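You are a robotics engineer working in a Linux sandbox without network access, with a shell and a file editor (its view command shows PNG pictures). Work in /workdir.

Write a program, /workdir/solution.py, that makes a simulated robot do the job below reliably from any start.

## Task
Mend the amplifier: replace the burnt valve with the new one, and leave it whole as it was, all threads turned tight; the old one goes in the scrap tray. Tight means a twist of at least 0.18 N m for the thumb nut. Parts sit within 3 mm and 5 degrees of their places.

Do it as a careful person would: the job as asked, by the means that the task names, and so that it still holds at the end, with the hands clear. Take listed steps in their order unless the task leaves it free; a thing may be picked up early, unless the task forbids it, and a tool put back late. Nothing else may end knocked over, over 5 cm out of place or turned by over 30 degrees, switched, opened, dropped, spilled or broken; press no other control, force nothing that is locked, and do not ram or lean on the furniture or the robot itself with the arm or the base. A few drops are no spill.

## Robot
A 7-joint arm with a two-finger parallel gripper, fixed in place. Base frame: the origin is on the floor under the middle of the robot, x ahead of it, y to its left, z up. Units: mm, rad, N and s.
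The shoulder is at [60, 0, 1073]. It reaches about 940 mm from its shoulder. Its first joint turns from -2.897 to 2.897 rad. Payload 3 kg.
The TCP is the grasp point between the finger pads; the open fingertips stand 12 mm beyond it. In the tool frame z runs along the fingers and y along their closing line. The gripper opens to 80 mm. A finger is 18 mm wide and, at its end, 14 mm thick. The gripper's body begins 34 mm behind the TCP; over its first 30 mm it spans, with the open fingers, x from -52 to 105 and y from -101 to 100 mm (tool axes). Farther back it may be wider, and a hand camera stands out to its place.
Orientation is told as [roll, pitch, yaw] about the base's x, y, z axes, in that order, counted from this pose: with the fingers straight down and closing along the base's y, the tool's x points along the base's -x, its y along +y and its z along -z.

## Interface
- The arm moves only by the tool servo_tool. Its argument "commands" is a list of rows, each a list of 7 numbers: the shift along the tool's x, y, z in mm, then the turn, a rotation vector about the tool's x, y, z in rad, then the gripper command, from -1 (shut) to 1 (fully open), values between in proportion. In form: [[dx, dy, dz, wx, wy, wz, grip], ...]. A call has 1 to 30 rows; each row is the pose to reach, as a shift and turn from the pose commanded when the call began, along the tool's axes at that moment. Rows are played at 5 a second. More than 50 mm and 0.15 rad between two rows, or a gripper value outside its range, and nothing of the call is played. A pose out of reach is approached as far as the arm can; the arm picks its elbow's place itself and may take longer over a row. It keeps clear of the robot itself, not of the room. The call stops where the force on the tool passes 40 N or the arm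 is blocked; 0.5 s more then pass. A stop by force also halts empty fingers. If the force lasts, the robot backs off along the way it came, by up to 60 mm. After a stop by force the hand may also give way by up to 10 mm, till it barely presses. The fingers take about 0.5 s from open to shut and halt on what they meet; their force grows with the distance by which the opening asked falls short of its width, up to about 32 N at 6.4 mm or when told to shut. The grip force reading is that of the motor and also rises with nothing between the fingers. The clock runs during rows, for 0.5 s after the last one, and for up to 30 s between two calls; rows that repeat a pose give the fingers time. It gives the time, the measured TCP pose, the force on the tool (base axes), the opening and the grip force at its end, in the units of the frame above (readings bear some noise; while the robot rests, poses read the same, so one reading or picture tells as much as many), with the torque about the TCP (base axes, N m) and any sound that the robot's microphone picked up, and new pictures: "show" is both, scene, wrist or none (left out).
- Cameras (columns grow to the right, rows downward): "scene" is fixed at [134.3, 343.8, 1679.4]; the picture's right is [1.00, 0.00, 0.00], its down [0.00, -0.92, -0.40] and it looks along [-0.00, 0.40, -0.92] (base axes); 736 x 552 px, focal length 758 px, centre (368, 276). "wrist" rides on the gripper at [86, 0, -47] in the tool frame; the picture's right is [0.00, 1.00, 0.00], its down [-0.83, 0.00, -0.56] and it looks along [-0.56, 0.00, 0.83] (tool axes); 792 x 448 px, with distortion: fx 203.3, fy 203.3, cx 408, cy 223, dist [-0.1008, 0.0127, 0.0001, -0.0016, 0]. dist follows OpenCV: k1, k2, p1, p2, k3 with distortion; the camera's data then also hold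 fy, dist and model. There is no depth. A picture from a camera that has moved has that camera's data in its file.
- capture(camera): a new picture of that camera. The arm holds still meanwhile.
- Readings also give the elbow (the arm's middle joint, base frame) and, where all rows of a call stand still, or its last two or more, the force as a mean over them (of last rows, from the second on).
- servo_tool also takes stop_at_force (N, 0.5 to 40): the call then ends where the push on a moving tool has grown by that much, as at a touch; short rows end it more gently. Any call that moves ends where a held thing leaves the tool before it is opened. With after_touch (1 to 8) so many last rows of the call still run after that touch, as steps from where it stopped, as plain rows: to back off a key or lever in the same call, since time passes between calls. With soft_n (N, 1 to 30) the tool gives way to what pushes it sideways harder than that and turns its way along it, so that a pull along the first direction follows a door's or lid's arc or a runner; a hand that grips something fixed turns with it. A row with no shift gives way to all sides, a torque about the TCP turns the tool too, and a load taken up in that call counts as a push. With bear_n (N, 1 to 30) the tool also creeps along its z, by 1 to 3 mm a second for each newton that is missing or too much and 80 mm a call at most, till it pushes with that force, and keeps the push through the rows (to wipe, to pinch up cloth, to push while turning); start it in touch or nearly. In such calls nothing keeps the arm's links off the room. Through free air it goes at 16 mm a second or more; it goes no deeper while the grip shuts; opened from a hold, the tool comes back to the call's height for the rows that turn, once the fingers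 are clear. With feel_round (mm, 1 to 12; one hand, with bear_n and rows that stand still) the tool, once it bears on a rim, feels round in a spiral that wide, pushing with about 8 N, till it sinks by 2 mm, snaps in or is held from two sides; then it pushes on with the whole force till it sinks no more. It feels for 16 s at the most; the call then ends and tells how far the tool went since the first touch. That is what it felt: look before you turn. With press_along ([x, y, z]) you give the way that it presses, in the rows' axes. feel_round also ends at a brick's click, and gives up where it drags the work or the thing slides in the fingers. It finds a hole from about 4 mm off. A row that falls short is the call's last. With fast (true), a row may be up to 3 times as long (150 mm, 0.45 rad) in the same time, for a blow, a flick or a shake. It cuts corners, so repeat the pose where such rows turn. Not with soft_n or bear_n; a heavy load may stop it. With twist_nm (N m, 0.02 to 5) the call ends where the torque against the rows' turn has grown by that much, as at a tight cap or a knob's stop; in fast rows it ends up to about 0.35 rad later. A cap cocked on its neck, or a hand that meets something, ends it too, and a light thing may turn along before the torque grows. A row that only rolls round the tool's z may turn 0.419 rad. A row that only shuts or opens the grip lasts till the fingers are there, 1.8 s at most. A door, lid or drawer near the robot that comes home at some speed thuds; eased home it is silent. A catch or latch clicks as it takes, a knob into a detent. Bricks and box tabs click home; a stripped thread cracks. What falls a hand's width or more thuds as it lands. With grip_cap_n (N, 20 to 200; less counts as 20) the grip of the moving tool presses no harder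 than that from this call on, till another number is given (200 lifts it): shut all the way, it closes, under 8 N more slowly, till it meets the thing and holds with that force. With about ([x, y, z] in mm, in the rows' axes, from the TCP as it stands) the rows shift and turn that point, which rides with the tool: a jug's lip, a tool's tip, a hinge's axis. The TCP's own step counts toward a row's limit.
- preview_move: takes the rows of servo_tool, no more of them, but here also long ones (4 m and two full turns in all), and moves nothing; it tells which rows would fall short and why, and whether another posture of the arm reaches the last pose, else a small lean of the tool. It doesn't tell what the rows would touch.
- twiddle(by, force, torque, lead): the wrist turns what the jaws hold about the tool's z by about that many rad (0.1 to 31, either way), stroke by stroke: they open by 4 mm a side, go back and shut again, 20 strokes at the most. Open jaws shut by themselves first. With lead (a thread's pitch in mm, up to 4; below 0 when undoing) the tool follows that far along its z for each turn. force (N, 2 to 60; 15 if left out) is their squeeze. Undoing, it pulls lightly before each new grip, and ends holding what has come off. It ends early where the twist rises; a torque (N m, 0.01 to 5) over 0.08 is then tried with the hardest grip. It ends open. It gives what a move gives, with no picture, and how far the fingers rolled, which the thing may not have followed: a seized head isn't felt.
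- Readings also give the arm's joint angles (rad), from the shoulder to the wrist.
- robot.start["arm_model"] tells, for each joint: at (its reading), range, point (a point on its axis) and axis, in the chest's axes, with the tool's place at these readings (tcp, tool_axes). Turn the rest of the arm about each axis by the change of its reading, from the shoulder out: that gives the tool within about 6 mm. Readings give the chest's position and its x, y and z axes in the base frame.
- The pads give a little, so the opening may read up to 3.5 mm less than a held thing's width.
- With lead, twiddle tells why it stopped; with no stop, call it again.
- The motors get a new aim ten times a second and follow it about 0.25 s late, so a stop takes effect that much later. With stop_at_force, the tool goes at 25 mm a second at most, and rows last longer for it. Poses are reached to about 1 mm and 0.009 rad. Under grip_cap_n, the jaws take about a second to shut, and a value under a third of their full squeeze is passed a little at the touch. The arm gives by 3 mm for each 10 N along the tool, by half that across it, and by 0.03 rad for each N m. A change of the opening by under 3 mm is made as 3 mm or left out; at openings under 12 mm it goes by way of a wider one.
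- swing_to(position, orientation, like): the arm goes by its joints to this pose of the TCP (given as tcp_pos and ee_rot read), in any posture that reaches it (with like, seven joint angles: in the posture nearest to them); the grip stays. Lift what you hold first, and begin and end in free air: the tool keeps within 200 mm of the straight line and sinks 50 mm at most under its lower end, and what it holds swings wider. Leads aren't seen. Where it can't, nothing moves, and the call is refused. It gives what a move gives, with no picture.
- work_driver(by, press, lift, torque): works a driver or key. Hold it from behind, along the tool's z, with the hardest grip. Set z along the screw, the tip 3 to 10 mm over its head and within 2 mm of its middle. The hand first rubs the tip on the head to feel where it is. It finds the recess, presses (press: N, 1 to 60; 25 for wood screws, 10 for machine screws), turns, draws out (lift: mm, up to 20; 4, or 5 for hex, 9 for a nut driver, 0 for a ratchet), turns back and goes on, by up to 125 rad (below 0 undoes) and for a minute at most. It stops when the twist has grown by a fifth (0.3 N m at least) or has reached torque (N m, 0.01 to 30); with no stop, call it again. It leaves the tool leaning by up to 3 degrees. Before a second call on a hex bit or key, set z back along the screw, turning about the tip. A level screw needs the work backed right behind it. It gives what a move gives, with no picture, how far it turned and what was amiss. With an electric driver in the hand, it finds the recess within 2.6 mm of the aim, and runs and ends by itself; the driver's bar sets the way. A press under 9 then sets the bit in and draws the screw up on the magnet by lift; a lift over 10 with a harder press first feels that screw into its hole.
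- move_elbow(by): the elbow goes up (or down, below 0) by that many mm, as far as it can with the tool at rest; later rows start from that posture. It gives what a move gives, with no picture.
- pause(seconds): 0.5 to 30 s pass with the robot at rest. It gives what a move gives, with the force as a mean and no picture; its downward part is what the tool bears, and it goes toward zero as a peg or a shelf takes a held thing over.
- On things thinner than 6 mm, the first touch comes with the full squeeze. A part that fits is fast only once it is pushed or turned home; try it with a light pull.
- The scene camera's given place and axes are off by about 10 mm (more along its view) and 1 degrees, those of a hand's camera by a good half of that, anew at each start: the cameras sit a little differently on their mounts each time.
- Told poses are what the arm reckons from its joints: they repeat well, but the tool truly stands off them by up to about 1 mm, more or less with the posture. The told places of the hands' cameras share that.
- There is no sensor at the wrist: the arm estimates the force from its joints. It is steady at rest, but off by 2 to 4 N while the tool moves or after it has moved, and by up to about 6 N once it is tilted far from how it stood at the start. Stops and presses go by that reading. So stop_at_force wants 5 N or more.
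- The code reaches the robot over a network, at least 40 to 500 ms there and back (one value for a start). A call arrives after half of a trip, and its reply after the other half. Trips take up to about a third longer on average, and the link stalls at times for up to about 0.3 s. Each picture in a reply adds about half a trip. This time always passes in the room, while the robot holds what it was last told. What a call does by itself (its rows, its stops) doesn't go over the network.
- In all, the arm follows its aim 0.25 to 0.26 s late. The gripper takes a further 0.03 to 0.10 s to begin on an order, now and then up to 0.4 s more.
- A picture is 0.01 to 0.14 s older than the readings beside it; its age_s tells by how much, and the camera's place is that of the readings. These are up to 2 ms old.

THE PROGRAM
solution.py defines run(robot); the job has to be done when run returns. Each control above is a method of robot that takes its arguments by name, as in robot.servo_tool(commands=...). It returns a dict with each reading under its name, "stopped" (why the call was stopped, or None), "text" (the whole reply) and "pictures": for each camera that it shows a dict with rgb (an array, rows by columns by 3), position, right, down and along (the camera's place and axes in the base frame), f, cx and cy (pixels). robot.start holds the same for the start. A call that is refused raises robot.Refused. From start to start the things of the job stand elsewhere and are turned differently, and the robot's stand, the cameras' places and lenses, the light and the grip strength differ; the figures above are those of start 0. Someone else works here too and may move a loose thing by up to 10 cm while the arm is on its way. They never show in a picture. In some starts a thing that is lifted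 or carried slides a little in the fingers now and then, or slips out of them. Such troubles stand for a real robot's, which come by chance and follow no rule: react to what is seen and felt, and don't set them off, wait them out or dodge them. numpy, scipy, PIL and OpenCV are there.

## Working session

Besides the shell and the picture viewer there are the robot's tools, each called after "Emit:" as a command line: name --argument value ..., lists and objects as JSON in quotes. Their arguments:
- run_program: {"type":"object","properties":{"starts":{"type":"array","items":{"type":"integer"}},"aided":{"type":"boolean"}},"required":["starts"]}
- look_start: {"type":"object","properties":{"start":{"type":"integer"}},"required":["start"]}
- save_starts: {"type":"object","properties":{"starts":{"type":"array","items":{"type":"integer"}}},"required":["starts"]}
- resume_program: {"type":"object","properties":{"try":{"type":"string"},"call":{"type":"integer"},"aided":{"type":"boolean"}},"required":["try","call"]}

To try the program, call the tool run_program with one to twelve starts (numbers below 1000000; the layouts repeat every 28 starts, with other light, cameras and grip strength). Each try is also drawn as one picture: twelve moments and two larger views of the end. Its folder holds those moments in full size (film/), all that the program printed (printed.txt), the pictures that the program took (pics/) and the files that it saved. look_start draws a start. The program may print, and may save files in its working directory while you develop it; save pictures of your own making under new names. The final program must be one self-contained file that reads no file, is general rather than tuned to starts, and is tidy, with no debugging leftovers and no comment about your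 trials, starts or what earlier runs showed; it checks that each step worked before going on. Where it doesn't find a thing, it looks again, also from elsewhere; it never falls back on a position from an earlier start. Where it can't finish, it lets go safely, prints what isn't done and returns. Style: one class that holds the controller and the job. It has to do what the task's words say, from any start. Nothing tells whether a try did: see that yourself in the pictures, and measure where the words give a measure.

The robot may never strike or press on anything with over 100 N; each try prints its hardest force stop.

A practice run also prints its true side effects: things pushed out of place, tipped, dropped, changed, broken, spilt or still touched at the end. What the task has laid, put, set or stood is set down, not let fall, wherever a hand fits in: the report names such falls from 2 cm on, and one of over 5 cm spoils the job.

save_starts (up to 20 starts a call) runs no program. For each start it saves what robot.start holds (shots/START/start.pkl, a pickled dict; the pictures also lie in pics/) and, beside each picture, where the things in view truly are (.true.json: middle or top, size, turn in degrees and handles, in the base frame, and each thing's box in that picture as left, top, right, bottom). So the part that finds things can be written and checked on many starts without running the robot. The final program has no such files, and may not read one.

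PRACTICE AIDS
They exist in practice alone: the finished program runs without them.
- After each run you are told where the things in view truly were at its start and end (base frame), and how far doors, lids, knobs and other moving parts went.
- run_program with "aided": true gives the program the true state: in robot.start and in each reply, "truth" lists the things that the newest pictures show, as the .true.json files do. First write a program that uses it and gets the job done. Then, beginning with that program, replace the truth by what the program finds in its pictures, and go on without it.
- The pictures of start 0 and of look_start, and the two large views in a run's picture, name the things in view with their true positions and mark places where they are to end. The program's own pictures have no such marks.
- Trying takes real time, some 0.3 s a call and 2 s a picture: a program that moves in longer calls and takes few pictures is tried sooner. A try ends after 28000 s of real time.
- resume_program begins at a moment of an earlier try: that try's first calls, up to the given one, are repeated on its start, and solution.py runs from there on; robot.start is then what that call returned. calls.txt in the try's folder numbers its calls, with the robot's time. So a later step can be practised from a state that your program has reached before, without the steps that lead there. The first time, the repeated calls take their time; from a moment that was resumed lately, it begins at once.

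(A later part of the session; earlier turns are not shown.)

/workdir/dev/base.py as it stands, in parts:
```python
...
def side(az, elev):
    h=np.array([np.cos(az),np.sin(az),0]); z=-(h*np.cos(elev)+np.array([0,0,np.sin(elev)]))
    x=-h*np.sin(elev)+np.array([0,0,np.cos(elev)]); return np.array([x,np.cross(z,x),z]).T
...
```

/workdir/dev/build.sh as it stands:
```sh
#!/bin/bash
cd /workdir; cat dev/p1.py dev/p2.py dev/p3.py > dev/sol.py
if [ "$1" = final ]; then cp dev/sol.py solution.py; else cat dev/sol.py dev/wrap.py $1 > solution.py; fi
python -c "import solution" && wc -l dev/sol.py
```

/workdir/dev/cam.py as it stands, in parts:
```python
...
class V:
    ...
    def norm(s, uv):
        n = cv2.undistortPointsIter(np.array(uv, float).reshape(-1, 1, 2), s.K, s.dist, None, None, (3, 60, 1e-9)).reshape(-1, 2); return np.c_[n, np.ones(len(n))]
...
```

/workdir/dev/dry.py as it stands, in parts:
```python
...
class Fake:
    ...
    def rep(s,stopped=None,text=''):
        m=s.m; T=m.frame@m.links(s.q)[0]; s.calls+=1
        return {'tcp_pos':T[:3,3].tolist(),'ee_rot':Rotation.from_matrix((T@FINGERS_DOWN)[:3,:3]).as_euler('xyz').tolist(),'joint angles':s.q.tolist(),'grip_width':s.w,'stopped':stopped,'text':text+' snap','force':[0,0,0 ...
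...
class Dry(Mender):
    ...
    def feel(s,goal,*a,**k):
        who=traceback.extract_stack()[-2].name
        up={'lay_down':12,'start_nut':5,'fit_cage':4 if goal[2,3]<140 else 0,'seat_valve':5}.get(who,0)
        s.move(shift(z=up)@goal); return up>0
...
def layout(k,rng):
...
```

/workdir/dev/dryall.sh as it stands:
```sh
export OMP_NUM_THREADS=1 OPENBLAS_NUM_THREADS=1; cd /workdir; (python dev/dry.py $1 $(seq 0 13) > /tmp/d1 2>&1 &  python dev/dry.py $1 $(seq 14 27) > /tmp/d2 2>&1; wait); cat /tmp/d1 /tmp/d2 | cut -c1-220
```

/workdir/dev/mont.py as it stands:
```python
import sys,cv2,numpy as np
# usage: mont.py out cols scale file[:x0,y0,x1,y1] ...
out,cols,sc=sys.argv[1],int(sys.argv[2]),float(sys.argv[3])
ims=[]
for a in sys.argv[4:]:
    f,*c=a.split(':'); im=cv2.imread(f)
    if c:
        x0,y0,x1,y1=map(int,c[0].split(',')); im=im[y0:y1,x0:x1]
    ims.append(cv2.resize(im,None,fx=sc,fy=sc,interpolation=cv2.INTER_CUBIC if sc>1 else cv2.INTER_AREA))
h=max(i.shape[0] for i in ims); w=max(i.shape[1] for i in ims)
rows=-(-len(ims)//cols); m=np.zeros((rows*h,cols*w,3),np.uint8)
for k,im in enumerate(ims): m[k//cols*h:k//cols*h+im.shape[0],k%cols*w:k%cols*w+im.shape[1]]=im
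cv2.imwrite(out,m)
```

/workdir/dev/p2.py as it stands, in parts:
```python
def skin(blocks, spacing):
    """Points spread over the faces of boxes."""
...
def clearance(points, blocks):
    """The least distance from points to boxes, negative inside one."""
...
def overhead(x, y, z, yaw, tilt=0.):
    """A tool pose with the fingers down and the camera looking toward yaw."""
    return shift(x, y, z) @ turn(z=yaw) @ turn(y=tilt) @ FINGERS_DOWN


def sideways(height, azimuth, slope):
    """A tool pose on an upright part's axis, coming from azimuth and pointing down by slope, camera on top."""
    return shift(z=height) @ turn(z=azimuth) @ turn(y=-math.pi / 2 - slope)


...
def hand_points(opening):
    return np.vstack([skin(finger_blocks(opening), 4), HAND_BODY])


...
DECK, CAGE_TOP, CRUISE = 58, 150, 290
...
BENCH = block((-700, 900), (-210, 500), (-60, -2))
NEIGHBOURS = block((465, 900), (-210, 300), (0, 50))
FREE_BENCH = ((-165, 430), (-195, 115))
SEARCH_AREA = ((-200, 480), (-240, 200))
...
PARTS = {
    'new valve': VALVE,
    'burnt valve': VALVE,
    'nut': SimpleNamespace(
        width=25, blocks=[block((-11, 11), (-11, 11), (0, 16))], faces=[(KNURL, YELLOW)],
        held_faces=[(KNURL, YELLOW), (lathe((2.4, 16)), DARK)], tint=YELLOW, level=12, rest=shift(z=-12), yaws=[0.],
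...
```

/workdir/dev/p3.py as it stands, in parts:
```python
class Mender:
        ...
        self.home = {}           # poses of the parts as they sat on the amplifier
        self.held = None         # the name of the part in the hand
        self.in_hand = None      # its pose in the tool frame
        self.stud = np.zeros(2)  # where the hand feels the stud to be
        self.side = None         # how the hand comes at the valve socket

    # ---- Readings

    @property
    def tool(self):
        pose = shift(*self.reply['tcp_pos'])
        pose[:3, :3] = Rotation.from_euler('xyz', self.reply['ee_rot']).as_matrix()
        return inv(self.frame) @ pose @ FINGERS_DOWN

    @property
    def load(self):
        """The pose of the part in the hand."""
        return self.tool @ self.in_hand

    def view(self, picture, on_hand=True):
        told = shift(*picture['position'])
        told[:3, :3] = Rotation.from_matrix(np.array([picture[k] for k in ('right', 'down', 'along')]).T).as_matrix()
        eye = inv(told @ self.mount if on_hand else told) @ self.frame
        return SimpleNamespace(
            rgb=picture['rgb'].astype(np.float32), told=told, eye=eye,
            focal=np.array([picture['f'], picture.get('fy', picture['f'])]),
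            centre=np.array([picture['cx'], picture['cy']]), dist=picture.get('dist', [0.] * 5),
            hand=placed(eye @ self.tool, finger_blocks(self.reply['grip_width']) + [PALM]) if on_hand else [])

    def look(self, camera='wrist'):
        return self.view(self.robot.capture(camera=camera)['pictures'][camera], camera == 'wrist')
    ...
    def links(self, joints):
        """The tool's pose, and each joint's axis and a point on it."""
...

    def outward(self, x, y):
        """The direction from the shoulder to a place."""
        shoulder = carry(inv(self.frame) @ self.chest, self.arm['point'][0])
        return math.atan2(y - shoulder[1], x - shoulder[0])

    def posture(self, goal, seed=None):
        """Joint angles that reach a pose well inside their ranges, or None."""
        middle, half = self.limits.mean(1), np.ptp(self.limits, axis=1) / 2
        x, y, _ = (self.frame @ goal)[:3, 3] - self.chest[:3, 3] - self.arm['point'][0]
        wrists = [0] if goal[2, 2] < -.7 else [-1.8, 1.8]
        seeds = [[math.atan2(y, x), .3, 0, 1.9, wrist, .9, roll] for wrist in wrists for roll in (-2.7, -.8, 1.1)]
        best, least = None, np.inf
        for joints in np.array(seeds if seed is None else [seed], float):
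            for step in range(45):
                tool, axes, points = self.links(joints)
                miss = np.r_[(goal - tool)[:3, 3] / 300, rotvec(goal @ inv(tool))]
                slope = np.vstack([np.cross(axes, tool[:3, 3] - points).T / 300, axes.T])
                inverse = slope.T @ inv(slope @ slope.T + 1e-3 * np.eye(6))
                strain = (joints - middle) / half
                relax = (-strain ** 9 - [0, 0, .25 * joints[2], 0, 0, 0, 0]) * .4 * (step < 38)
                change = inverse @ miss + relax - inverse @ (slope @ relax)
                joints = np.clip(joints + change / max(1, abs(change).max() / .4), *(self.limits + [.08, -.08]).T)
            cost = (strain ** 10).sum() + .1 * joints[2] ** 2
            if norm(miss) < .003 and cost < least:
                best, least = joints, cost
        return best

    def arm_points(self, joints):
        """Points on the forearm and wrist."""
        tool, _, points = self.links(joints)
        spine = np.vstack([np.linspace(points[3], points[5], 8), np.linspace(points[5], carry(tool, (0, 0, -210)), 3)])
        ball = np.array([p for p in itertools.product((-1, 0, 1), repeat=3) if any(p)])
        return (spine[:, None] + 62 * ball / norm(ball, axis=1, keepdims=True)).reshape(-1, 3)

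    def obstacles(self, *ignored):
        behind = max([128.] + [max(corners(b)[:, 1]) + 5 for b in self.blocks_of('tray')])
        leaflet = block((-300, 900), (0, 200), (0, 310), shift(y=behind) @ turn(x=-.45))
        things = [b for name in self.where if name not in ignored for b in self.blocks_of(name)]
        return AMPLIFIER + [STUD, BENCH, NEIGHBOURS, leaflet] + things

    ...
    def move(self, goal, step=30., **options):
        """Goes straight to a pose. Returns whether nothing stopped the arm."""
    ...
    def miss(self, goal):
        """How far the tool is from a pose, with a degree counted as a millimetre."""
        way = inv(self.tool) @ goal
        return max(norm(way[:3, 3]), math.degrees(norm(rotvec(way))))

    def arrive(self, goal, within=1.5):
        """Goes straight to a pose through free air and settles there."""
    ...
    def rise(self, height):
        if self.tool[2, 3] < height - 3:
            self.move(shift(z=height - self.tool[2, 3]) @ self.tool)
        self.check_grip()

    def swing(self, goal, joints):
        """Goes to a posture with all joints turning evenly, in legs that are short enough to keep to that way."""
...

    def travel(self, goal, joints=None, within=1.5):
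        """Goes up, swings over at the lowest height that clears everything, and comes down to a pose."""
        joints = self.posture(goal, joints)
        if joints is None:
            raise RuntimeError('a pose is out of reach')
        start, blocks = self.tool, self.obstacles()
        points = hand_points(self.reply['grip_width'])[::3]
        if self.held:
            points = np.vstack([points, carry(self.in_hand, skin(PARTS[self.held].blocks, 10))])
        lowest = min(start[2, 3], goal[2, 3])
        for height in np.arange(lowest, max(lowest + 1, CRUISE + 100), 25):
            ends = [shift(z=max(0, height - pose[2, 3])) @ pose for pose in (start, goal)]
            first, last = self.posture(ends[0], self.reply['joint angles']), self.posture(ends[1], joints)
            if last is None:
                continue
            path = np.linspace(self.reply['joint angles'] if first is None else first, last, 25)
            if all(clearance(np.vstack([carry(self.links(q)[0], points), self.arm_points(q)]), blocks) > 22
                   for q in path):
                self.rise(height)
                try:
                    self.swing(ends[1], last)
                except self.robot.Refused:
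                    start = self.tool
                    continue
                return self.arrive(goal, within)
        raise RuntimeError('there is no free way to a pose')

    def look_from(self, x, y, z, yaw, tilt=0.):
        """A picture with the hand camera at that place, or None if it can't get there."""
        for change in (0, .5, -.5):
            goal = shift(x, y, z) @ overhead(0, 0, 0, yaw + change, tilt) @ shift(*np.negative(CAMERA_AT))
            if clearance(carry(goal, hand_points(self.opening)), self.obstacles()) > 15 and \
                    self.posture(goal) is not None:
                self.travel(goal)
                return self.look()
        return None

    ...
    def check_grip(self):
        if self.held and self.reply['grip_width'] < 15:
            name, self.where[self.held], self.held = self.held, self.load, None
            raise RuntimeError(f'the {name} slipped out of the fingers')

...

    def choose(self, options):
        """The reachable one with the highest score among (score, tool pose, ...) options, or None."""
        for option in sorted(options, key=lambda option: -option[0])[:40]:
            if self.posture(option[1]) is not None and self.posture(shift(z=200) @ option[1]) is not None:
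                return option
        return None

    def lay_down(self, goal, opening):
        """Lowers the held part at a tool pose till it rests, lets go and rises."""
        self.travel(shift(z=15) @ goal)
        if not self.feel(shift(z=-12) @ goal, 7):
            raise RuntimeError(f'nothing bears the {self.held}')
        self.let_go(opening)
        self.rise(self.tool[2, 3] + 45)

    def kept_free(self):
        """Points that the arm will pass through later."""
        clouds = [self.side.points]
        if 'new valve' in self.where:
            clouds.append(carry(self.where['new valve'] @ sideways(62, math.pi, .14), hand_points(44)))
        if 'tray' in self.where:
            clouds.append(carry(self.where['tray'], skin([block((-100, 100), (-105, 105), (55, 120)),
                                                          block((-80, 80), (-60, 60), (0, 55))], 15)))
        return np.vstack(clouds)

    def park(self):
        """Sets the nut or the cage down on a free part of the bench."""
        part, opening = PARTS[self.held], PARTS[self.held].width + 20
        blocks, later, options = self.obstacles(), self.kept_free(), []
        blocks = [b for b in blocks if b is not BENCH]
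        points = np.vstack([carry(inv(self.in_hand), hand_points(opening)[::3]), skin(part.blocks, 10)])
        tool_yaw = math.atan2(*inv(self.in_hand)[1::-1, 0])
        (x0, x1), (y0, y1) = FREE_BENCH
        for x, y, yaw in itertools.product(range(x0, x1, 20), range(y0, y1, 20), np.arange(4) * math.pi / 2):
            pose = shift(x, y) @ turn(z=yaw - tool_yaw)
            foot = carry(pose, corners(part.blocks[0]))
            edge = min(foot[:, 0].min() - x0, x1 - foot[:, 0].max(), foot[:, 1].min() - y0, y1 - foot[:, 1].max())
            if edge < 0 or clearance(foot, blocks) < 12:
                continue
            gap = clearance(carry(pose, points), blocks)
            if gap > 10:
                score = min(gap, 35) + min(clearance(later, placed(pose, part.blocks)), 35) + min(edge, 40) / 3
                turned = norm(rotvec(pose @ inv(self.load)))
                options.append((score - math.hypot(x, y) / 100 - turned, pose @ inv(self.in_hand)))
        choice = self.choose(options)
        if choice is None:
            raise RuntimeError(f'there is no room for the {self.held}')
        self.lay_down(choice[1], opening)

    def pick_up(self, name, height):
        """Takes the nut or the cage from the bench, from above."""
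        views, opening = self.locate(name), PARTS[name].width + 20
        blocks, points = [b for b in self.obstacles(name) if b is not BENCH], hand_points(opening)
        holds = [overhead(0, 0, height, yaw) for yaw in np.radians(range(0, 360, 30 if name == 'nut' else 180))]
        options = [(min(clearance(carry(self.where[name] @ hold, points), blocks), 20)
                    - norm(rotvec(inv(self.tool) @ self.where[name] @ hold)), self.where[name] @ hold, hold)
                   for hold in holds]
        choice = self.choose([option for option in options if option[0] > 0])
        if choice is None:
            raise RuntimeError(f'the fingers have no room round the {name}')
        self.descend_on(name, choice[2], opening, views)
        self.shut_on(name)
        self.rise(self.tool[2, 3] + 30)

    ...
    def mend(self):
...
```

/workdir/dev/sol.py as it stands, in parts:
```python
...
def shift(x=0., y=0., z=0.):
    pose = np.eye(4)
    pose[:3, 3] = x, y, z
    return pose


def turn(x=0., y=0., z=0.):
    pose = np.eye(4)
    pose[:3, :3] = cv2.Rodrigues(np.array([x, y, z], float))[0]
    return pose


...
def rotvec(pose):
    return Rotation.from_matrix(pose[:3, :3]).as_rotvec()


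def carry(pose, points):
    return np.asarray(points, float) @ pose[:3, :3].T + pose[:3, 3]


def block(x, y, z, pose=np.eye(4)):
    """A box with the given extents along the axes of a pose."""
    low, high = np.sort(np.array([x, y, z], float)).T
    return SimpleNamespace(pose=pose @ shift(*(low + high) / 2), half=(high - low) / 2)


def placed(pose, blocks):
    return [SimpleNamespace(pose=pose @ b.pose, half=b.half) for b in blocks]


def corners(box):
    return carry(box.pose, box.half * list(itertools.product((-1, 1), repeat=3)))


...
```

```bash
cd /workdir && python dev/mont.py v/a.png 3 0.9 shots/0/pics/000_scene.png shots/8/pics/000_scene.png shots/5/pics/000_scene.png shots/17/pics/000_scene.png shots/22/pics/000_scene.png shots/23/pics/000_scene.png
```

```text
(no output)
```

View /workdir/v/a.png

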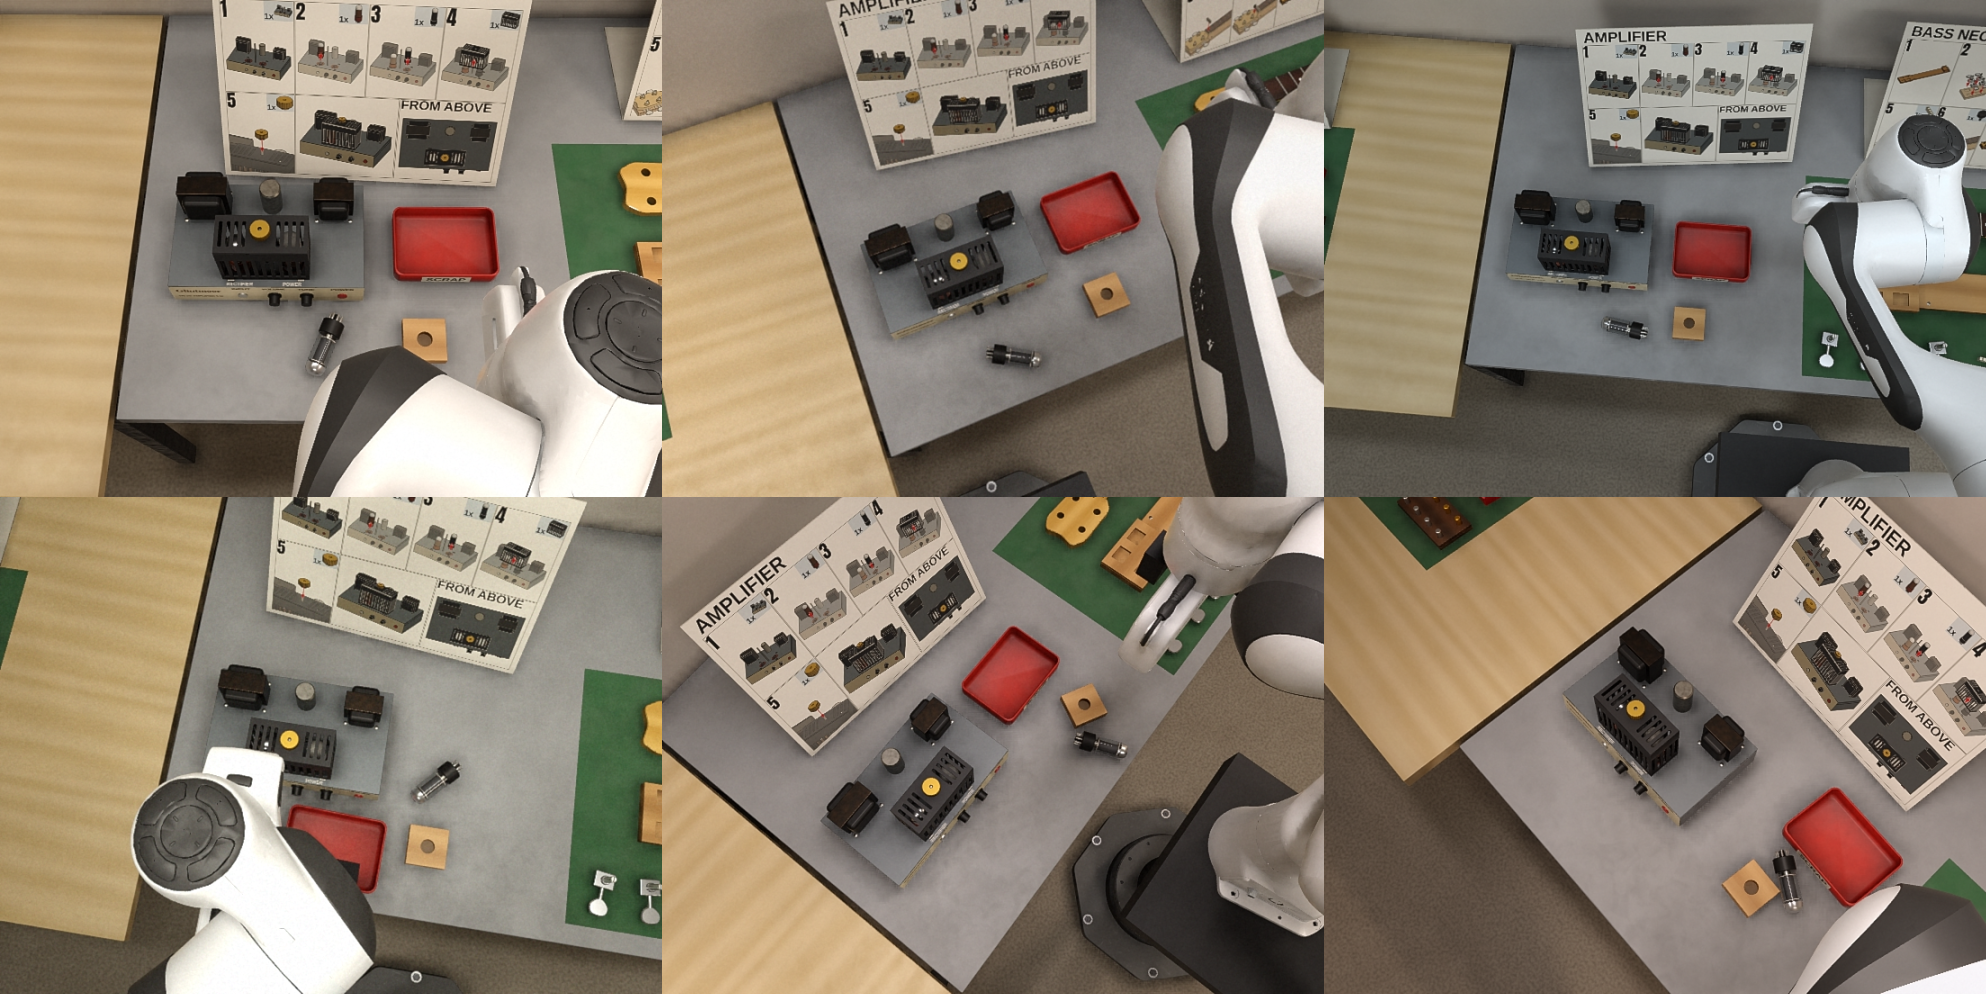

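```bash
cd /workdir && python - <<'E'
p=open('dev/p3.py').read()
p=p.replace("*(self.limits + [.08, -.08]).T)","*(self.limits + [.03, -.03]).T)")
p=p.replace("relax = (-strain ** 9 - [0, 0, .25 * joints[2], 0, 0, 0, 0]) * .4 * (step < 38)","relax = (-strain ** 9 * [1, 1, 1, 0, 1, 1, 1] - [0, 0, .4 * joints[2], 0, 0, 0, 0]) * .4 * (step < 36)")
a=p.index("    def travel("); b=p.index("    def look_from(")
p=p[:a]+'''    def cross_to(self, goal, joints):
        """Goes up and swings over to above a pose, at the lowest height that clears everything.
        Returns whether there was such a way."""
        start, blocks = self.tool, self.obstacles()
        points = hand_points(self.reply['grip_width'])[::3]
        if self.held:
            points = np.vstack([points, carry(self.in_hand, skin(PARTS[self.held].blocks, 10))])
        lowest = min(start[2, 3], goal[2, 3])
        for height in np.arange(lowest, max(lowest + 1, CRUISE + 150), 25):
            ends = [shift(z=max(0, height - pose[2, 3])) @ pose for pose in (start, goal)]
            first, last = self.posture(ends[0], self.reply['joint angles']), self.posture(ends[1], joints)
            if first is not None and last is not None and all(
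                    clearance(np.vstack([carry(self.links(q)[0], points), self.arm_points(q)]), blocks) > 22
                    for q in np.linspace(first, last, 25)):
                self.rise(height)
                try:
                    self.swing(ends[1], last)
                    return True
                except self.robot.Refused:
                    start = self.tool
        return False

    def travel(self, goal, joints=None, within=1.5):
        """Goes to a pose from above, if need be by way of the middle of the bench."""
        joints = self.posture(goal, joints)
        if joints is None:
            raise RuntimeError('a pose is out of reach')
        if not self.cross_to(goal, joints):
            middle = overhead(80, 0, CRUISE + 50, self.outward(80, 0))
            if not (self.cross_to(middle, self.posture(middle)) and self.cross_to(goal, joints)):
                raise RuntimeError('there is no free way to a pose')
        self.arrive(goal, within)

'''+p[b:]
a=p.index("    def choose("); b=p.index("    def lay_down(")
p=p[:a]+'''    def choose(self, options):
        """The best of (score, tool pose, ...) options that the arm reaches, at ease if it can. None if there is none."""
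        strained = None
        for option in sorted(options, key=lambda option: -option[0])[:60]:
            joints = self.posture(option[1])
            if joints is not None:
                above = [self.posture(shift(z=z) @ option[1], joints) for z in (50, 110, 200)]
                if all(q is not None for q in above):
                    if abs(np.array(above + [joints])[..., None] - self.limits).min() > .15:
                        return option
                    strained = strained or option
        return strained

'''+p[b:]
a=p.index("    def kept_free("); b=p.index("    def pick_up(")
p=p[:a]+'''    def park(self):
        """Sets the nut or the cage down on a free part of the bench, out of the way of the work to come."""
        part, opening = PARTS[self.held], PARTS[self.held].width + 20
        blocks, options = [b for b in self.obstacles() if b is not BENCH], []
        points = np.vstack([carry(inv(self.in_hand), hand_points(opening)[::3]), skin(part.blocks, 10)])
        needed = [self.side.points]
        if 'tray' in self.where:
            needed.append(carry(self.where['tray'], TRAY_ROOM))
        needed = np.vstack(needed)
        wanted = carry(self.where.get('new valve', shift(z=500)) @ sideways(62, math.pi, .14), hand_points(44))
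        tool_yaw = math.atan2(*inv(self.in_hand)[1::-1, 0])
        (x0, x1), (y0, y1) = FREE_BENCH
        for x, y, yaw in itertools.product(range(x0, x1, 20), range(y0, y1, 20), np.arange(4) * math.pi / 2):
            pose = shift(x, y) @ turn(z=yaw - tool_yaw)
            foot = carry(pose, corners(part.blocks[0]))
            edge = min(foot[:, 0].min() - x0, x1 - foot[:, 0].max(), foot[:, 1].min() - y0, y1 - foot[:, 1].max())
            if edge < 0 or clearance(foot, blocks) < 12:
                continue
            there = placed(pose, part.blocks)
            gap = min(clearance(carry(pose, points), blocks), clearance(needed, there))
            if gap > 8:
                score = 2 * min(gap, 25) + np.clip(clearance(wanted, there), 0, 25) + min(edge, 40) / 3
                turned = norm(rotvec(pose @ inv(self.load)))
                options.append((score - turned + (x if self.held == 'nut' else -x) / 60, pose @ inv(self.in_hand)))
        choice = self.choose(options)
        if choice is None:
            raise RuntimeError(f'there is no room for the {self.held}')
        self.lay_down(choice[1], opening)

'''+p[b:]
open('dev/p3.py','w').write(p)
p=open('dev/p2.py').read()
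p=p.replace("FREE_BENCH =","TRAY_ROOM = skin([block((-80, 80), (-60, 60), (0, 55)), block((-70, 70), (-110, 110), (50, 120)),\n                  block((-150, 150), (-35, 35), (50, 120))], 15)\nFREE_BENCH =")
open('dev/p2.py','w').write(p)
E
dev/build.sh; bash dev/dryall.sh 0 | grep -v "^[0-9]* ok.*worst (1\.[78]"
```

```text
1068 dev/sol.py
    short 0.838 [ 2.86  0.68 -1.53  2.93  1.49  0.54 -0.48] ['seat_valve', 'travel', 'cross_to', 'rise', 'move', 'play']
7 ok calls 148 looks 14 worst (-18.6, ['seat_valve', 'travel', 'cross_to']) az -92 cpu 18
8 ok calls 160 looks 17 worst (2.7, ['lay_in_tray', 'lay_down', 'let_go']) az -42 cpu 21
15 ok calls 164 looks 17 worst (3.0, ['lay_in_tray', 'lay_down', 'let_go']) az -35 cpu 19
17 ok calls 163 looks 17 worst (-0.1, ['lay_in_tray', 'lay_down', 'let_go']) az -42 cpu 21
22 FAIL RuntimeError('the fingers have no room round the new valve') ['mend', 'take_new_valve', 'shift_valve'] calls 51 looks 7 worst (1.8, ['lay_in_tray', 'lay_down', 'let_go']) az -35 cpu 27
    short 0.029 [ 2.86  0.44 -1.79  2.41  0.34  0.97  1.94] ['seat_valve', 'travel', 'cross_to', 'rise', 'move', 'play']
```

```bash
cd /workdir && cat > /tmp/t.py <<'E'
import sys; sys.path.insert(0,'dev')
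from dry import *
np.set_printoptions(precision=2,suppress=True,linewidth=160)
class D(Dry):
    def rise(s,h):
        if s.held=='new valve': print('rise',s.tool[:3,3],h,np.array(s.reply['joint angles']))
        super().rise(h)
for k in (7,22):
    st,A,th=layout(k,np.random.default_rng(k)); r=Fake(st); m=D(r); r.m=m; m.A,m.things=A,th; m.reply=r.rep()
    try: m.mend()
    except Exception as e:
        tb=e.__traceback__
        while tb.tb_next: tb=tb.tb_next
        L=tb.tb_frame.f_locals; print(k,e,{n:v[:3,3] for n,v in m.where.items()}); print(m.where['new valve'])
        for h in (40,54,68):
          for flip in (0,math.pi):
            for lean in (-.3,-.15,0,.15,.3):
                g=m.where['new valve']@shift(x=-1.5) @ sideways(h, math.pi, 0) @ turn(z=flip) @ turn(y=lean)
                print(h,flip,lean,[None if q is None else q[3].round(2) for q in [m.posture(shift(z=z)@g) for z in (0,50,110,200)]])
E
python /tmp/t.py
```

```text
rise [ 223.47 -202.56   16.23] 46.225536142251485 [ 1.43  0.39 -0.01  2.85  0.31 -0.26  0.18]
rise [ 223.47 -202.56   46.23] 246.22553362769486 [ 1.55  0.25 -0.11  2.88  0.37 -0.16  0.13]
    short 0.838 [ 2.86  0.68 -1.53  2.93  1.49  0.54 -0.48] ['seat_valve', 'travel', 'cross_to', 'rise', 'move', 'play']
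22 the fingers have no room round the new valve {'tray': array([255.,  47.,   0.]), 'holder': array([290., -85.,   0.]), 'new valve': array([ 207.59, -146.6 ,   16.92]), 'nut': array([  75., -135.,    0.]), 'cage': array([ -85., -155.,   -0.]), 'burnt valve': array([203.32,  64.11,  20.15])}
[[  -0.03    0.08    1.    207.59]
 [   0.      1.     -0.08 -146.6 ]
 [  -1.      0.     -0.03   16.92]
 [   0.      0.      0.      1.  ]]
40 0 -0.3 [np.float64(2.79), np.float64(2.91), np.float64(3.01), np.float64(2.99)]
40 0 -0.15 [np.float64(2.79), np.float64(2.95), None, np.float64(3.0)]
40 0 0 [np.float64(2.97), None, None, np.float64(2.99)]
40 0 0.15 [np.float64(2.82), np.float64(2.98), None, np.float64(2.98)]
40 0 0.3 [np.float64(2.81), np.float64(2.92), np.float64(2.99), np.float64(2.95)]
40 3.141592653589793 -0.3 [np.float64(2.88), None, None, np.float64(2.96)]
40 3.141592653589793 -0.15 [np.float64(2.91), None, None, np.float64(2.98)]
40 3.141592653589793 0 [np.float64(2.93), None, None, np.float64(2.99)]
40 3.141592653589793 0.15 [np.float64(2.79), np.float64(2.95), None, np.float64(2.99)]
40 3.141592653589793 0.3 [np.float64(2.79), np.float64(2.91), np.float64(3.0), np.float64(2.98)]
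54 0 -0.3 [np.float64(2.8), np.float64(2.92), np.float64(3.0), np.float64(2.98)]
54 0 -0.15 [np.float64(2.8), np.float64(2.95), None, np.float64(2.99)]
54 0 0 [np.float64(2.97), None, None, np.float64(3.0)]
54 0 0.15 [np.float64(2.81), np.float64(2.98), None, np.float64(2.99)]
54 0 0.3 [np.float64(2.81), np.float64(2.93), np.float64(3.0), np.float64(2.96)]
54 3.141592653589793 -0.3 [np.float64(2.89), None, None, np.float64(2.97)]
54 3.141592653589793 -0.15 [np.float64(2.91), None, None, np.float64(2.99)]
54 3.141592653589793 0 [np.float64(2.94), None, None, np.float64(2.99)]
54 3.141592653589793 0.15 [np.float64(2.8), np.float64(2.95), None, np.float64(2.99)]
54 3.141592653589793 0.3 [np.float64(2.8), np.float64(2.91), np.float64(3.0), np.float64(2.98)]
68 0 -0.3 [np.float64(2.8), np.float64(2.91), np.float64(3.0), np.float64(2.97)]
68 0 -0.15 [np.float64(2.8), np.float64(2.95), None, np.float64(2.99)]
68 0 0 [np.float64(2.97), None, None, np.float64(3.0)]
68 0 0.15 [np.float64(2.81), np.float64(2.98), None, np.float64(2.99)]
68 0 0.3 [np.float64(2.8), np.float64(2.93), np.float64(3.01), np.float64(2.97)]
68 3.141592653589793 -0.3 [np.float64(2.9), None, None, np.float64(2.98)]
68 3.141592653589793 -0.15 [np.float64(2.92), None, None, np.float64(2.99)]
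68 3.141592653589793 0 [np.float64(2.94), None, None, np.float64(3.0)]
68 3.141592653589793 0.15 [np.float64(2.8), np.float64(2.95), None, np.float64(2.99)]
68 3.141592653589793 0.3 [np.float64(2.8), np.float64(2.91), np.float64(3.0), np.float64(2.97)]
```

```bash
cd /workdir && python - <<'E'
p=open('dev/p3.py').read()
a=p.index("    def outward("); b=p.index("    def posture(")
p=p[:a]+'''    @property
    def shoulder(self):
        return carry(inv(self.frame) @ self.chest, self.arm['point'][0])

    def outward(self, x, y):
        """The direction from the shoulder to a place."""
        return math.atan2(y - self.shoulder[1], x - self.shoulder[0])

    def raised(self, pose, height):
        """A tool pose lifted to a height, and moved outward where the elbow could not fold enough."""
        lift = max(0, height - pose[2, 3])
        way = (carry(pose, (0, 0, -210)) - self.shoulder)[:2]
        return shift(*way / norm(way) * np.clip(370 - norm(way), 0, lift * .6), lift) @ pose

'''+p[b:]
a=p.index("    def cross_to("); b=p.index("    def travel(")
p=p[:a]+'''    def cross_to(self, goal, joints):
        """Goes up and swings over to above a pose, at the lowest height that clears everything.
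        Returns whether there was such a way."""
        blocks, points = self.obstacles(), hand_points(self.reply['grip_width'])[::3]
        if self.held:
            points = np.vstack([points, carry(self.in_hand, skin(PARTS[self.held].blocks, 10))])
        lowest = min(self.tool[2, 3], goal[2, 3])
        for height in np.arange(lowest, max(lowest + 1, CRUISE + 150), 25):
            lifts = [np.linspace(pose, self.raised(pose, height), 10) for pose in (self.tool, goal)]
            first, last = self.posture(lifts[0][-1], self.reply['joint angles']), self.posture(lifts[1][-1], joints)
            if first is None or last is None or any(
                    clearance(np.vstack([carry(self.links(q)[0], points), self.arm_points(q)]), blocks) < 22
                    for q in np.linspace(first, last, 25)):
                continue
            gaps = [[clearance(carry(pose, points), blocks) for pose in lift] for lift in lifts]
            if all(min(gap) > min(gap[0] - 3, 10) for gap in gaps):
                if self.miss(lifts[0][-1]) > 3:
                    self.move(lifts[0][-1])
                    self.check_grip()
                try:
                    self.swing(lifts[1][-1], last)
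                    return True
                except self.robot.Refused:
                    continue
        return False

'''+p[b:]
p=p.replace("above = [self.posture(shift(z=z) @ option[1], joints) for z in (50, 110, 200)]","hover = shift(z=45) @ option[1]\n                above = [self.posture(self.raised(hover, hover[2, 3] + z), joints) for z in (0, 60, 160)]")
p=p.replace("""        self.travel(shift(z=15) @ goal)
""","""        self.travel(shift(z=45) @ goal, within=.8)
        if self.feel(shift(z=12) @ goal, step=4):
            raise RuntimeError(f'something is in the way of the {self.held}')
""")
open('dev/p3.py','w').write(p)
p=open('dev/dry.py').read()
p=p.replace("up={'lay_down':12,","up={'lay_down':12*(k.get('step') is None),")
open('dev/dry.py','w').write(p)
E
dev/build.sh; bash dev/dryall.sh 0 | grep -v "^[0-9]* ok.*worst (1\.[78]"; bash dev/dryall.sh 1 | grep -v "^[0-9]* ok.*worst (1\.[78]"
```

```text
1084 dev/sol.py
7 ok calls 149 looks 14 worst (2.4, ['pull_valve', 'move', 'play']) az -92 cpu 17
8 ok calls 163 looks 17 worst (2.7, ['lay_in_tray', 'lay_down', 'let_go']) az -42 cpu 18
15 ok calls 168 looks 17 worst (3.0, ['lay_in_tray', 'lay_down', 'let_go']) az -35 cpu 19
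17 ok calls 166 looks 17 worst (-0.1, ['lay_in_tray', 'lay_down', 'let_go']) az -42 cpu 21
    short 0.047 [ 2.86  0.52 -1.82  2.38  0.41  1.04  1.87] ['seat_valve', 'travel', 'cross_to', 'move', 'play']
Still running in the background as job /tmp/bash_jobs.1000/994abea9c6a9 (pid 3175).
```

Emit:
run_program --starts '[0,5,22,19]' --aided true

```text
start 0: the program ran to its end; ended at 858 s after 266 calls; force stops 0; side effects: none; picture: runs/020_start0/film.png
truly, at the start (base frame, mm): valve cage middle [40.0, 706.0, 844.0], turned 0.0 degrees; rectifier middle [4.0, 706.0, 828.0], turned 0.0 degrees; new valve middle [122.0, 600.0, 755.0], turned -27.0 degrees; thumb nut middle [40.0, 706.0, 898.0], turned 0.0 degrees; burnt valve middle [76.0, 706.0, 833.0], turned 0.0 degrees; scrap top [295.0, 753.0, 744.0], turned 0.0 degrees; valve holder middle [260.0, 608.0, 749.0], turned 0.0 degrees; machine head middle [527.0, 579.0, 764.0], turned -8.0 degrees
truly, at the end (base frame, mm): valve cage middle [41.0, 706.0, 844.0], turned 0.0 degrees; rectifier middle [4.0, 706.0, 828.0], turned 0.0 degrees; new valve middle [76.0, 706.0, 833.0], turned -64.0 degrees; thumb nut middle [40.0, 706.0, 898.0], turned -59.0 degrees; burnt valve middle [284.0, 756.0, 759.0], turned 64.0 degrees; scrap top [295.0, 753.0, 744.0], turned 0.0 degrees; amplifier chassis middle [40.0, 740.0, 821.0], turned 0.0 degrees; leaflet middle [177.0, 962.0, 873.0], turned -2.0 degrees; valve holder middle [260.0, 608.0, 749.0], turned 0.0 degrees; scrap tray middle [295.0, 753.0, 755.0], turned 0.0 degrees
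lt 91 vs 93.9
119 t419 > seat_valve []
   124 measure_load new valve share 0.82 moved [5.8,0.5,-3.6] [0.0,3.5,0.9] w 26.9 err [0.4,1.0,1.0] tilt 3 vs 3.9
   130 feel True at [36.5,-1.1,121.8] goal [37.2,-1.5,116.2] F [2.1, -1.2, -0.5]
   ! 140 servo_tool None ['heard: snap'] [75.6, 706.1, 854.3] 27.3
   141 let_go tool [36.2,-1.1,115.4]
142 t455 > pick_up ['cage']
142 t455 > locate ['cage']
   148 spot cage [-106.1,-113.7,-0.3] err [-0.4,1.2,-1.4] tilt 0 vs 0.0
   157 feel False at [-106.2,-113.8,77.0] goal [-106.0,-113.7,77.0] F [0.0, 1.0, 3.6]
   157 descend_on cage share 0.95 tool [-106.2,-113.8,77.0] open 74.0
   MOVED valve cage 158 [-66. 592. 786.] -> 159 [-66. 592. 815.] -90.0 0
159 t484 > fit_cage []
   160 measure_load cage share 0.98 moved [0.5,1.0,-1.6] [0.0,-0.4,0.1] w 53.9 err [-1.1,0.4,-0.5] tilt 0 vs 0.3
   163 measure_load cage share 0.99 moved [0.8,-1.5,1.6] [0.1,-0.1,0.1] w 53.9 err [-0.6,0.4,-1.0] tilt 0 vs 0.4
   168 feel False at [-0.0,-0.8,155.8] goal [-0.3,-0.5,155.6] F [1.1, 0.5, -0.1]
   173 feel False at [-0.3,-0.3,135.4] goal [-0.3,-0.5,131.6] F [0.2, -4.0, 6.6]
   174 let_go tool [-0.3,-0.4,135.4]
175 t514 > pick_up ['nut']
175 t514 > locate ['nut']
   179 spot nut [375.4,-133.7,-0.0] err [-0.9,0.8,-1.1] tilt 0 vs 0.0
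   186 feel False at [374.9,-133.8,14.1] goal [375.3,-133.4,14.8] F [1.2, 0.4, 2.8]
   190 descend_on nut share 1.00 tool [374.5,-132.7,14.2] open 45.0
   MOVED thumb nut 191 [416. 575. 748.] -> 192 [416. 575. 778.] -122.0 1
192 t543 > screw_nut []
192 t543 > start_nut []
   196 measure_load nut share 0.82 moved [-0.8,0.7,-0.8] [-0.2,0.2,0.0] w 24.8 err [-0.9,0.7,-0.3] tilt 1 vs 0.4
   199 feel True at [1.0,-2.2,169.1] goal [1.3,-2.8,163.5] F [2.2, -0.1, 2.1]
   200 twiddle [1.0,-1.5,167.1]  rolled 12.497 w 38.8
   205 twiddle [0.5,-1.2,164.5]  rolled 12.497 w 38.8
   207 twiddle [0.4,-1.0,164.1]  rolled 12.497 w 38.8
   209 twiddle [0.4,-1.5,164.7]  rolled 6.231 w 39.9
   ! 214 twiddle the twist at the wrist rose to the torque asked for [] [40.2, 706.2, 904.2] 39.9
   214 twiddle [0.7,-0.8,165.3] the twist at the wrist rose to the torque asked for rolled 0.035 w 39.9
215 t798 > tighten_nut []
   239 stroke -0.012 [-0.11,0.03,0.18,0.14,-0.13,-0.12,-0.09,0.0,0.13,0.09,0.14,0.0,-0.01,-0.05,-0.03,-0.15,-0.02,-0.21,-0.05,0.01]
   264 stroke 0.234 [0.29,0.22,0.5,0.4,0.43,0.59,0.29,0.38,0.12,0.37,0.22,0.0,0.13,0.33,0.11,0.09,0.22,0.38,0.44,0.4]
END calls 266 time 858.2 cpu 48 side -42 [1.31,0.8,0.03,1.78,1.91,1.18,0.53]

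start 5: the program ran to its end; ended at 539 s after 235 calls; force stops 0; side effects: va cage is still touched; picture: runs/020_start5/film.png
truly, at the start (base frame, mm): valve cage middle [456.0, 510.0, 844.0], turned -90.0 degrees; rectifier middle [456.0, 546.0, 828.0], turned -90.0 degrees; new valve middle [339.0, 413.0, 755.0], turned 161.0 degrees; thumb nut middle [456.0, 510.0, 898.0], turned -90.0 degrees; burnt valve middle [456.0, 474.0, 833.0], turned -90.0 degrees; scrap top [503.0, 255.0, 744.0], turned -90.0 degrees; machine head middle [329.0, 23.0, 764.0], turned -98.0 degrees; machine head middle [329.0, -50.0, 764.0], turned -85.0 degrees; scrap tray middle [503.0, 255.0, 755.0], turned -90.0 degrees; machine head middle [329.0, -115.0, 764.0], turned -94.0 degrees; valve holder middle [358.0, 290.0, 749.0], turned -90.0 degrees
truly, at the end (base frame, mm): valve cage middle [456.0, 510.0, 847.0], turned 89.0 degrees; rectifier middle [456.0, 546.0, 828.0], turned -90.0 degrees; new valve middle [458.0, 473.0, 833.0], turned 165.0 degrees; burnt valve middle [497.0, 249.0, 759.0], turned 178.0 degrees; scrap top [503.0, 255.0, 744.0], turned -90.0 degrees; amplifier chassis middle [490.0, 510.0, 821.0], turned -90.0 degrees; scrap tray middle [503.0, 255.0, 755.0], turned -90.0 degrees; leaflet middle [787.0, 319.0, 873.0], turned -84.0 degrees
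1.0,-0.4] tilt 92 vs 92.0
   127 spot holder [220.9,-97.8,-0.5] err [0.3,0.4,-1.0] tilt 0 vs 0.0
   134 feel False at [138.1,-159.7,15.4] goal [138.3,-160.1,16.2] F [0.2, -1.0, 1.7]
   138 descend_on new valve share 0.62 tool [138.2,-159.5,16.5] open 44.0
   MOVED new valve 139 [313. 373. 755.] -> 140 [313. 373. 785.] -97.0 92
   141 measure_load new valve share 0.74 moved [2.1,1.5,-1.7] [-0.0,2.7,-0.5] w 26.6 err [-0.7,-2.1,0.3] tilt 92 vs 89.2
141 t418 > seat_valve []
   146 measure_load new valve share 0.88 moved [-0.4,-1.1,0.3] [-0.1,1.6,-1.7] w 26.6 err [1.4,1.4,2.5] tilt 2 vs 2.7
   150 feel True at [39.5,3.0,118.5] goal [38.0,2.1,110.3] F [2.4, -6.8, 1.9]
   156 feel True at [38.9,3.8,119.7] goal [38.1,4.1,110.3] F [1.9, -3.5, -0.6]
   163 feel True at [38.1,0.4,120.1] goal [37.9,0.1,110.3] F [0.7, -4.1, 0.7]
   170 feel True at [38.3,5.2,120.5] goal [38.1,6.1,110.3] F [1.9, -3.7, 0.5]
   176 feel True at [37.6,-1.6,120.3] goal [37.9,-1.9,110.3] F [2.2, -3.9, 1.5]
   183 feel True at [35.9,2.6,120.7] goal [36.0,2.2,110.3] F [2.1, -3.4, 0.9]
   191 feel True at [40.0,2.9,115.9] goal [40.0,2.0,110.3] F [2.5, -2.3, -0.7]
   ! 201 servo_tool None ['heard: snap'] [459.2, 471.3, 850.1] 26.6
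   202 let_go tool [39.1,2.4,110.5]
203 t491 > pick_up ['cage']
203 t491 > locate ['cage']
   209 spot cage [-126.2,-115.7,-0.4] err [0.1,0.3,-0.8] tilt 0 vs 0.0
   216 feel False at [-126.0,-115.1,76.2] goal [-126.2,-115.5,76.8] F [-0.5, -2.4, 1.4]
   218 descend_on cage share 0.81 tool [-126.4,-115.1,76.8] open 74.0
   MOVED valve cage 219 [341. 638. 786.] -> 220 [341. 638. 815.] -180.0 1
220 t516 > fit_cage []
   221 measure_load cage share 0.89 moved [1.3,-1.0,-0.6] [-0.1,-0.6,-0.0] w 53.6 err [0.1,1.1,-0.1] tilt 1 vs 0.9
   224 measure_load cage share 0.92 moved [-1.3,0.8,-0.1] [-0.0,-0.0,-0.2] w 53.6 err [-0.3,0.4,-0.3] tilt 1 vs 0.9
   229 feel False at [1.1,-0.0,153.7] goal [1.4,-0.3,154.3] F [-1.0, -1.0, -0.4]
   235 feel True at [1.2,0.2,137.3] goal [1.4,-0.3,130.3] F [-0.8, -0.2, 2.6]
FAILED Traceback (most recent call last):
  File "solution.py", line 1172, in run
    try: m.mend()
         ~~~~~~^^
  File "solution.py", line 1076, in mend
    self.fit_cage()
    ~~~~~~~~~~~~~^^
  File "solution.py", line 1152, in w
    r = base(s, *a, **k)
  File "solution.py", line 917, in fit_cage
    raise RuntimeError('the cage does not sit down')
RuntimeError: the cage does not sit down

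END calls 235 time 538.8 cpu 54 side -92 [1.16,0.65,-0.02,2.07,-1.86,1.28,-0.41]

start 22: the program ran to its end; ended at 512 s after 41 calls; force stops 0; side effects: none; picture: runs/020_start22/film.png
truly, at the start (base frame, mm): valve cage middle [506.0, 260.0, 844.0], turned -90.0 degrees; rectifier middle [506.0, 296.0, 828.0], turned -90.0 degrees; new valve middle [356.0, 12.0, 755.0], turned 113.0 degrees; thumb nut middle [506.0, 260.0, 898.0], turned -90.0 degrees; burnt valve middle [506.0, 224.0, 833.0], turned -90.0 degrees; scrap top [553.0, 5.0, 744.0], turned -90.0 degrees; valve holder middle [421.0, -30.0, 749.0], turned -118.0 degrees; scrap tray middle [553.0, 5.0, 755.0], turned -90.0 degrees
truly, at the end (base frame, mm): valve cage middle [504.0, 258.0, 844.0], turned -89.0 degrees; rectifier middle [503.0, 295.0, 828.0], turned -89.0 degrees; new valve middle [356.0, 12.0, 755.0], turned 113.0 degrees; thumb nut middle [504.0, 259.0, 903.0], turned 176.0 degrees; burnt valve middle [504.0, 223.0, 833.0], turned -89.0 degrees; scrap top [553.0, 5.0, 744.0], turned -90.0 degrees; amplifier chassis middle [538.0, 259.0, 821.0], turned -89.0 degrees; scrap tray middle [553.0, 5.0, 755.0], turned -90.0 degrees; leaflet middle [801.0, 106.0, 873.0], turned -96.0 degrees; valve holder middle [421.0, -30.0, 749.0], turned -118.0 degrees
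0 t0 > find_amplifier []
   20 spot tray [255.8,47.2,0.2] err [1.8,0.6,-0.1] tilt None vs 0.0
   20 spot holder [290.1,-85.3,0.0] err [1.3,0.2,-0.3] tilt 0 vs 0.0
   20 spot new valve [231.1,-108.1,17.0] err [1.3,0.1,0.1] tilt 92 vs 92.0
   20 calibrate True share 0.18 err [1.1,-0.1,-0.3] tilt 0 vs 0.0 mount [1.8,-1.2,6.3]
20 t44 > plan_side []
20 t44 > unscrew_nut []
   25 feel False at [0.0,-0.9,164.9] goal [0.1,-0.8,165.3] F [0.2, 0.6, 0.9]
   25 descend_on nut share 1.00 tool [0.0,-0.9,164.9] open 42.0
   26 twiddle [-1.0,0.4,166.3]  rolled -12.497 w 40.5
   28 twiddle [-0.9,0.2,167.8]  rolled -12.497 w 39.8
   30 twiddle [-1.0,0.2,170.1]  rolled -12.497 w 38.9
   ! 32 twiddle it turns too hard, or the strokes slip, at about 0.52 N m [] [506.0, 259.7, 911.0] 39.3
   32 twiddle [-0.8,0.1,171.3] it turns too hard, or the strokes slip, at about 0.52 N m rolled -3.84 w 39.3
   34 twiddle [-0.9,-0.0,173.0]  rolled -12.497 w 39.3
   36 twiddle [-0.7,-0.4,176.1]  rolled -12.497 w 39.3
   38 twiddle [-0.5,-0.9,176.2]  rolled -12.497 w 39.3
   40 twiddle [1.0,-2.1,175.0]  rolled -12.497 w 39.3
FAILED Traceback (most recent call last):
  File "solution.py", line 1172, in run
    try: m.mend()
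         ~~~~~~^^
  File "solution.py", line 1066, in mend
    self.unscrew_nut()
    ~~~~~~~~~~~~~~~~^^
  File "solution.py", line 1152, in w
    r = base(s, *a, **k)
  File "solution.py", line 846, in unscrew_nut
    raise RuntimeError('the nut does not come off')
RuntimeError: the nut does not come off

END calls 41 time 512.0 cpu 23 side -35 [0.14,0.39,0.06,2.6,2.36,1.3,0.09]

start 19: the program ran to its end; ended at 392 s after 111 calls; force stops 0; side effects: none; picture: runs/020_start19/film.png
truly, at the start (base frame, mm): valve cage middle [139.0, 648.0, 844.0], turned -45.0 degrees; rectifier middle [113.0, 673.0, 828.0], turned -45.0 degrees; new valve middle [302.0, 329.0, 755.0], turned 164.0 degrees; thumb nut middle [139.0, 648.0, 898.0], turned -45.0 degrees; burnt valve middle [164.0, 622.0, 833.0], turned -45.0 degrees; scrap top [352.0, 501.0, 744.0], turned -45.0 degrees; machine head middle [393.0, 214.0, 764.0], turned -53.0 degrees; machine head middle [445.0, 162.0, 764.0], turned -40.0 degrees; valve holder middle [269.0, 372.0, 749.0], turned -19.0 degrees; machine head middle [490.0, 116.0, 764.0], turned -49.0 degrees; scrap tray middle [352.0, 501.0, 755.0], turned -45.0 degrees; machine head middle [542.0, 65.0, 764.0], turned -36.0 degrees
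truly, at the end (base frame, mm): valve cage middle [-31.0, 652.0, 786.0], turned -135.0 degrees; rectifier middle [113.0, 673.0, 828.0], turned -45.0 degrees; new valve middle [302.0, 329.0, 755.0], turned 164.0 degrees; thumb nut middle [164.0, 428.0, 748.0], turned -107.0 degrees; burnt valve middle [353.0, 490.0, 759.0], turned -134.0 degrees; scrap top [352.0, 501.0, 744.0], turned -45.0 degrees; valve holder middle [269.0, 372.0, 749.0], turned -19.0 degrees; machine head middle [393.0, 214.0, 764.0], turned -53.0 degrees; scrap tray middle [352.0, 501.0, 755.0], turned -45.0 degrees; machine head middle [445.0, 162.0, 764.0], turned -40.0 degrees; machine head middle [490.0, 116.0, 764.0], turned -49.0 degrees; amplifier chassis middle [163.0, 672.0, 821.0], turned -45.0 degrees
 nut share 0.85 moved [0.0,-1.4,-0.2] [0.2,-2.1,0.0] w 24.7 err [0.4,-2.3,-0.5] tilt 0 vs 1.9
42 t260 > park []
   47 feel False at [173.4,-135.1,27.1] goal [173.6,-135.0,26.8] F [0.4, 1.1, 1.4]
   49 feel True at [173.3,-134.9,15.3] goal [173.6,-135.0,2.8] F [0.9, 1.2, 1.0]
   50 let_go tool [173.3,-134.8,15.3]
51 t286 > lift_cage []
   60 feel False at [0.2,-0.1,134.6] goal [0.4,-0.3,134.9] F [0.9, 0.7, -0.3]
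   60 descend_on cage share 0.93 tool [0.2,-0.1,134.6] open 74.0
   62 measure_load cage share 0.93 moved [1.3,0.6,-0.8] [0.2,-0.4,0.2] w 53.8 err [1.4,-2.1,-0.6] tilt 0 vs 0.5
64 t306 > park []
   67 feel False at [-122.7,-114.1,87.4] goal [-122.8,-113.6,88.0] F [0.7, -0.7, -1.2]
   69 feel True at [-122.6,-113.7,76.7] goal [-122.8,-113.6,64.0] F [-0.1, 0.2, 1.7]
   70 let_go tool [-122.7,-113.7,76.7]
71 t322 > locate ['tray']
   76 spot tray [254.9,46.6,1.1] err [0.3,-2.7,-0.2] tilt None vs 0.0
76 t329 > pull_valve []
   85 feel False at [36.6,-0.7,112.3] goal [36.7,-0.7,113.2] F [3.0, -1.1, 0.1]
   88 measure_load burnt valve share 0.85 moved [2.8,0.4,-1.8] [0.0,0.7,0.6] w 26.8 err [0.8,-3.8,2.3] tilt 0 vs 0.9
   ! 89 servo_tool None ['heard: pop'] [161.7, 619.2, 877.1] 26.8
   91 measure_load burnt valve share 0.92 moved [-0.7,-0.2,0.3] [-0.0,0.2,-0.0] w 26.8 err [0.9,-3.6,2.3] tilt 0 vs 1.0
91 t354 > lay_in_tray []
   97 feel False at [281.7,46.5,34.2] goal [281.9,46.9,34.4] F [-0.1, 0.9, -1.1]
   100 feel True at [282.1,47.0,23.5] goal [281.9,46.9,10.4] F [-0.2, -0.5, 0.9]
   101 let_go tool [282.5,46.5,23.4]
102 t376 > take_new_valve []
102 t376 > locate ['new valve']
   107 spot new valve [324.2,-64.3,16.8] err [-1.6,0.4,-1.1] tilt 92 vs 92.0
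   107 spot holder [286.8,-102.3,-0.2] err [-0.4,-1.8,-1.5] tilt 0 vs 0.0
FAILED Traceback (most recent call last):
  File "solution.py", line 1172, in run
    try: m.mend()
         ~~~~~~^^
  File "solution.py", line 1073, in mend
    self.take_new_valve()
    ~~~~~~~~~~~~~~~~~~~^^
  File "solution.py", line 1152, in w
    r = base(s, *a, **k)
  File "solution.py", line 1000, in take_new_valve
    self.descend_on('new valve', *choice[2:], views)
    ~~~~~~~~~~~~~~~^^^^^^^^^^^^^^^^^^^^^^^^^^^^^^^^^
  File "solution.py", line 1152, in w
    r = base(s, *a, **k)
  File "solution.py", line 746, in descend_on
    raise RuntimeError(f'the {name} is no longer where it was')
RuntimeError: the new valve is no longer where it was

END calls 111 time 391.4 cpu 36 side -92 [1.66,0.61,-0.04,2.15,-2.18,1.17,-0.31]
```

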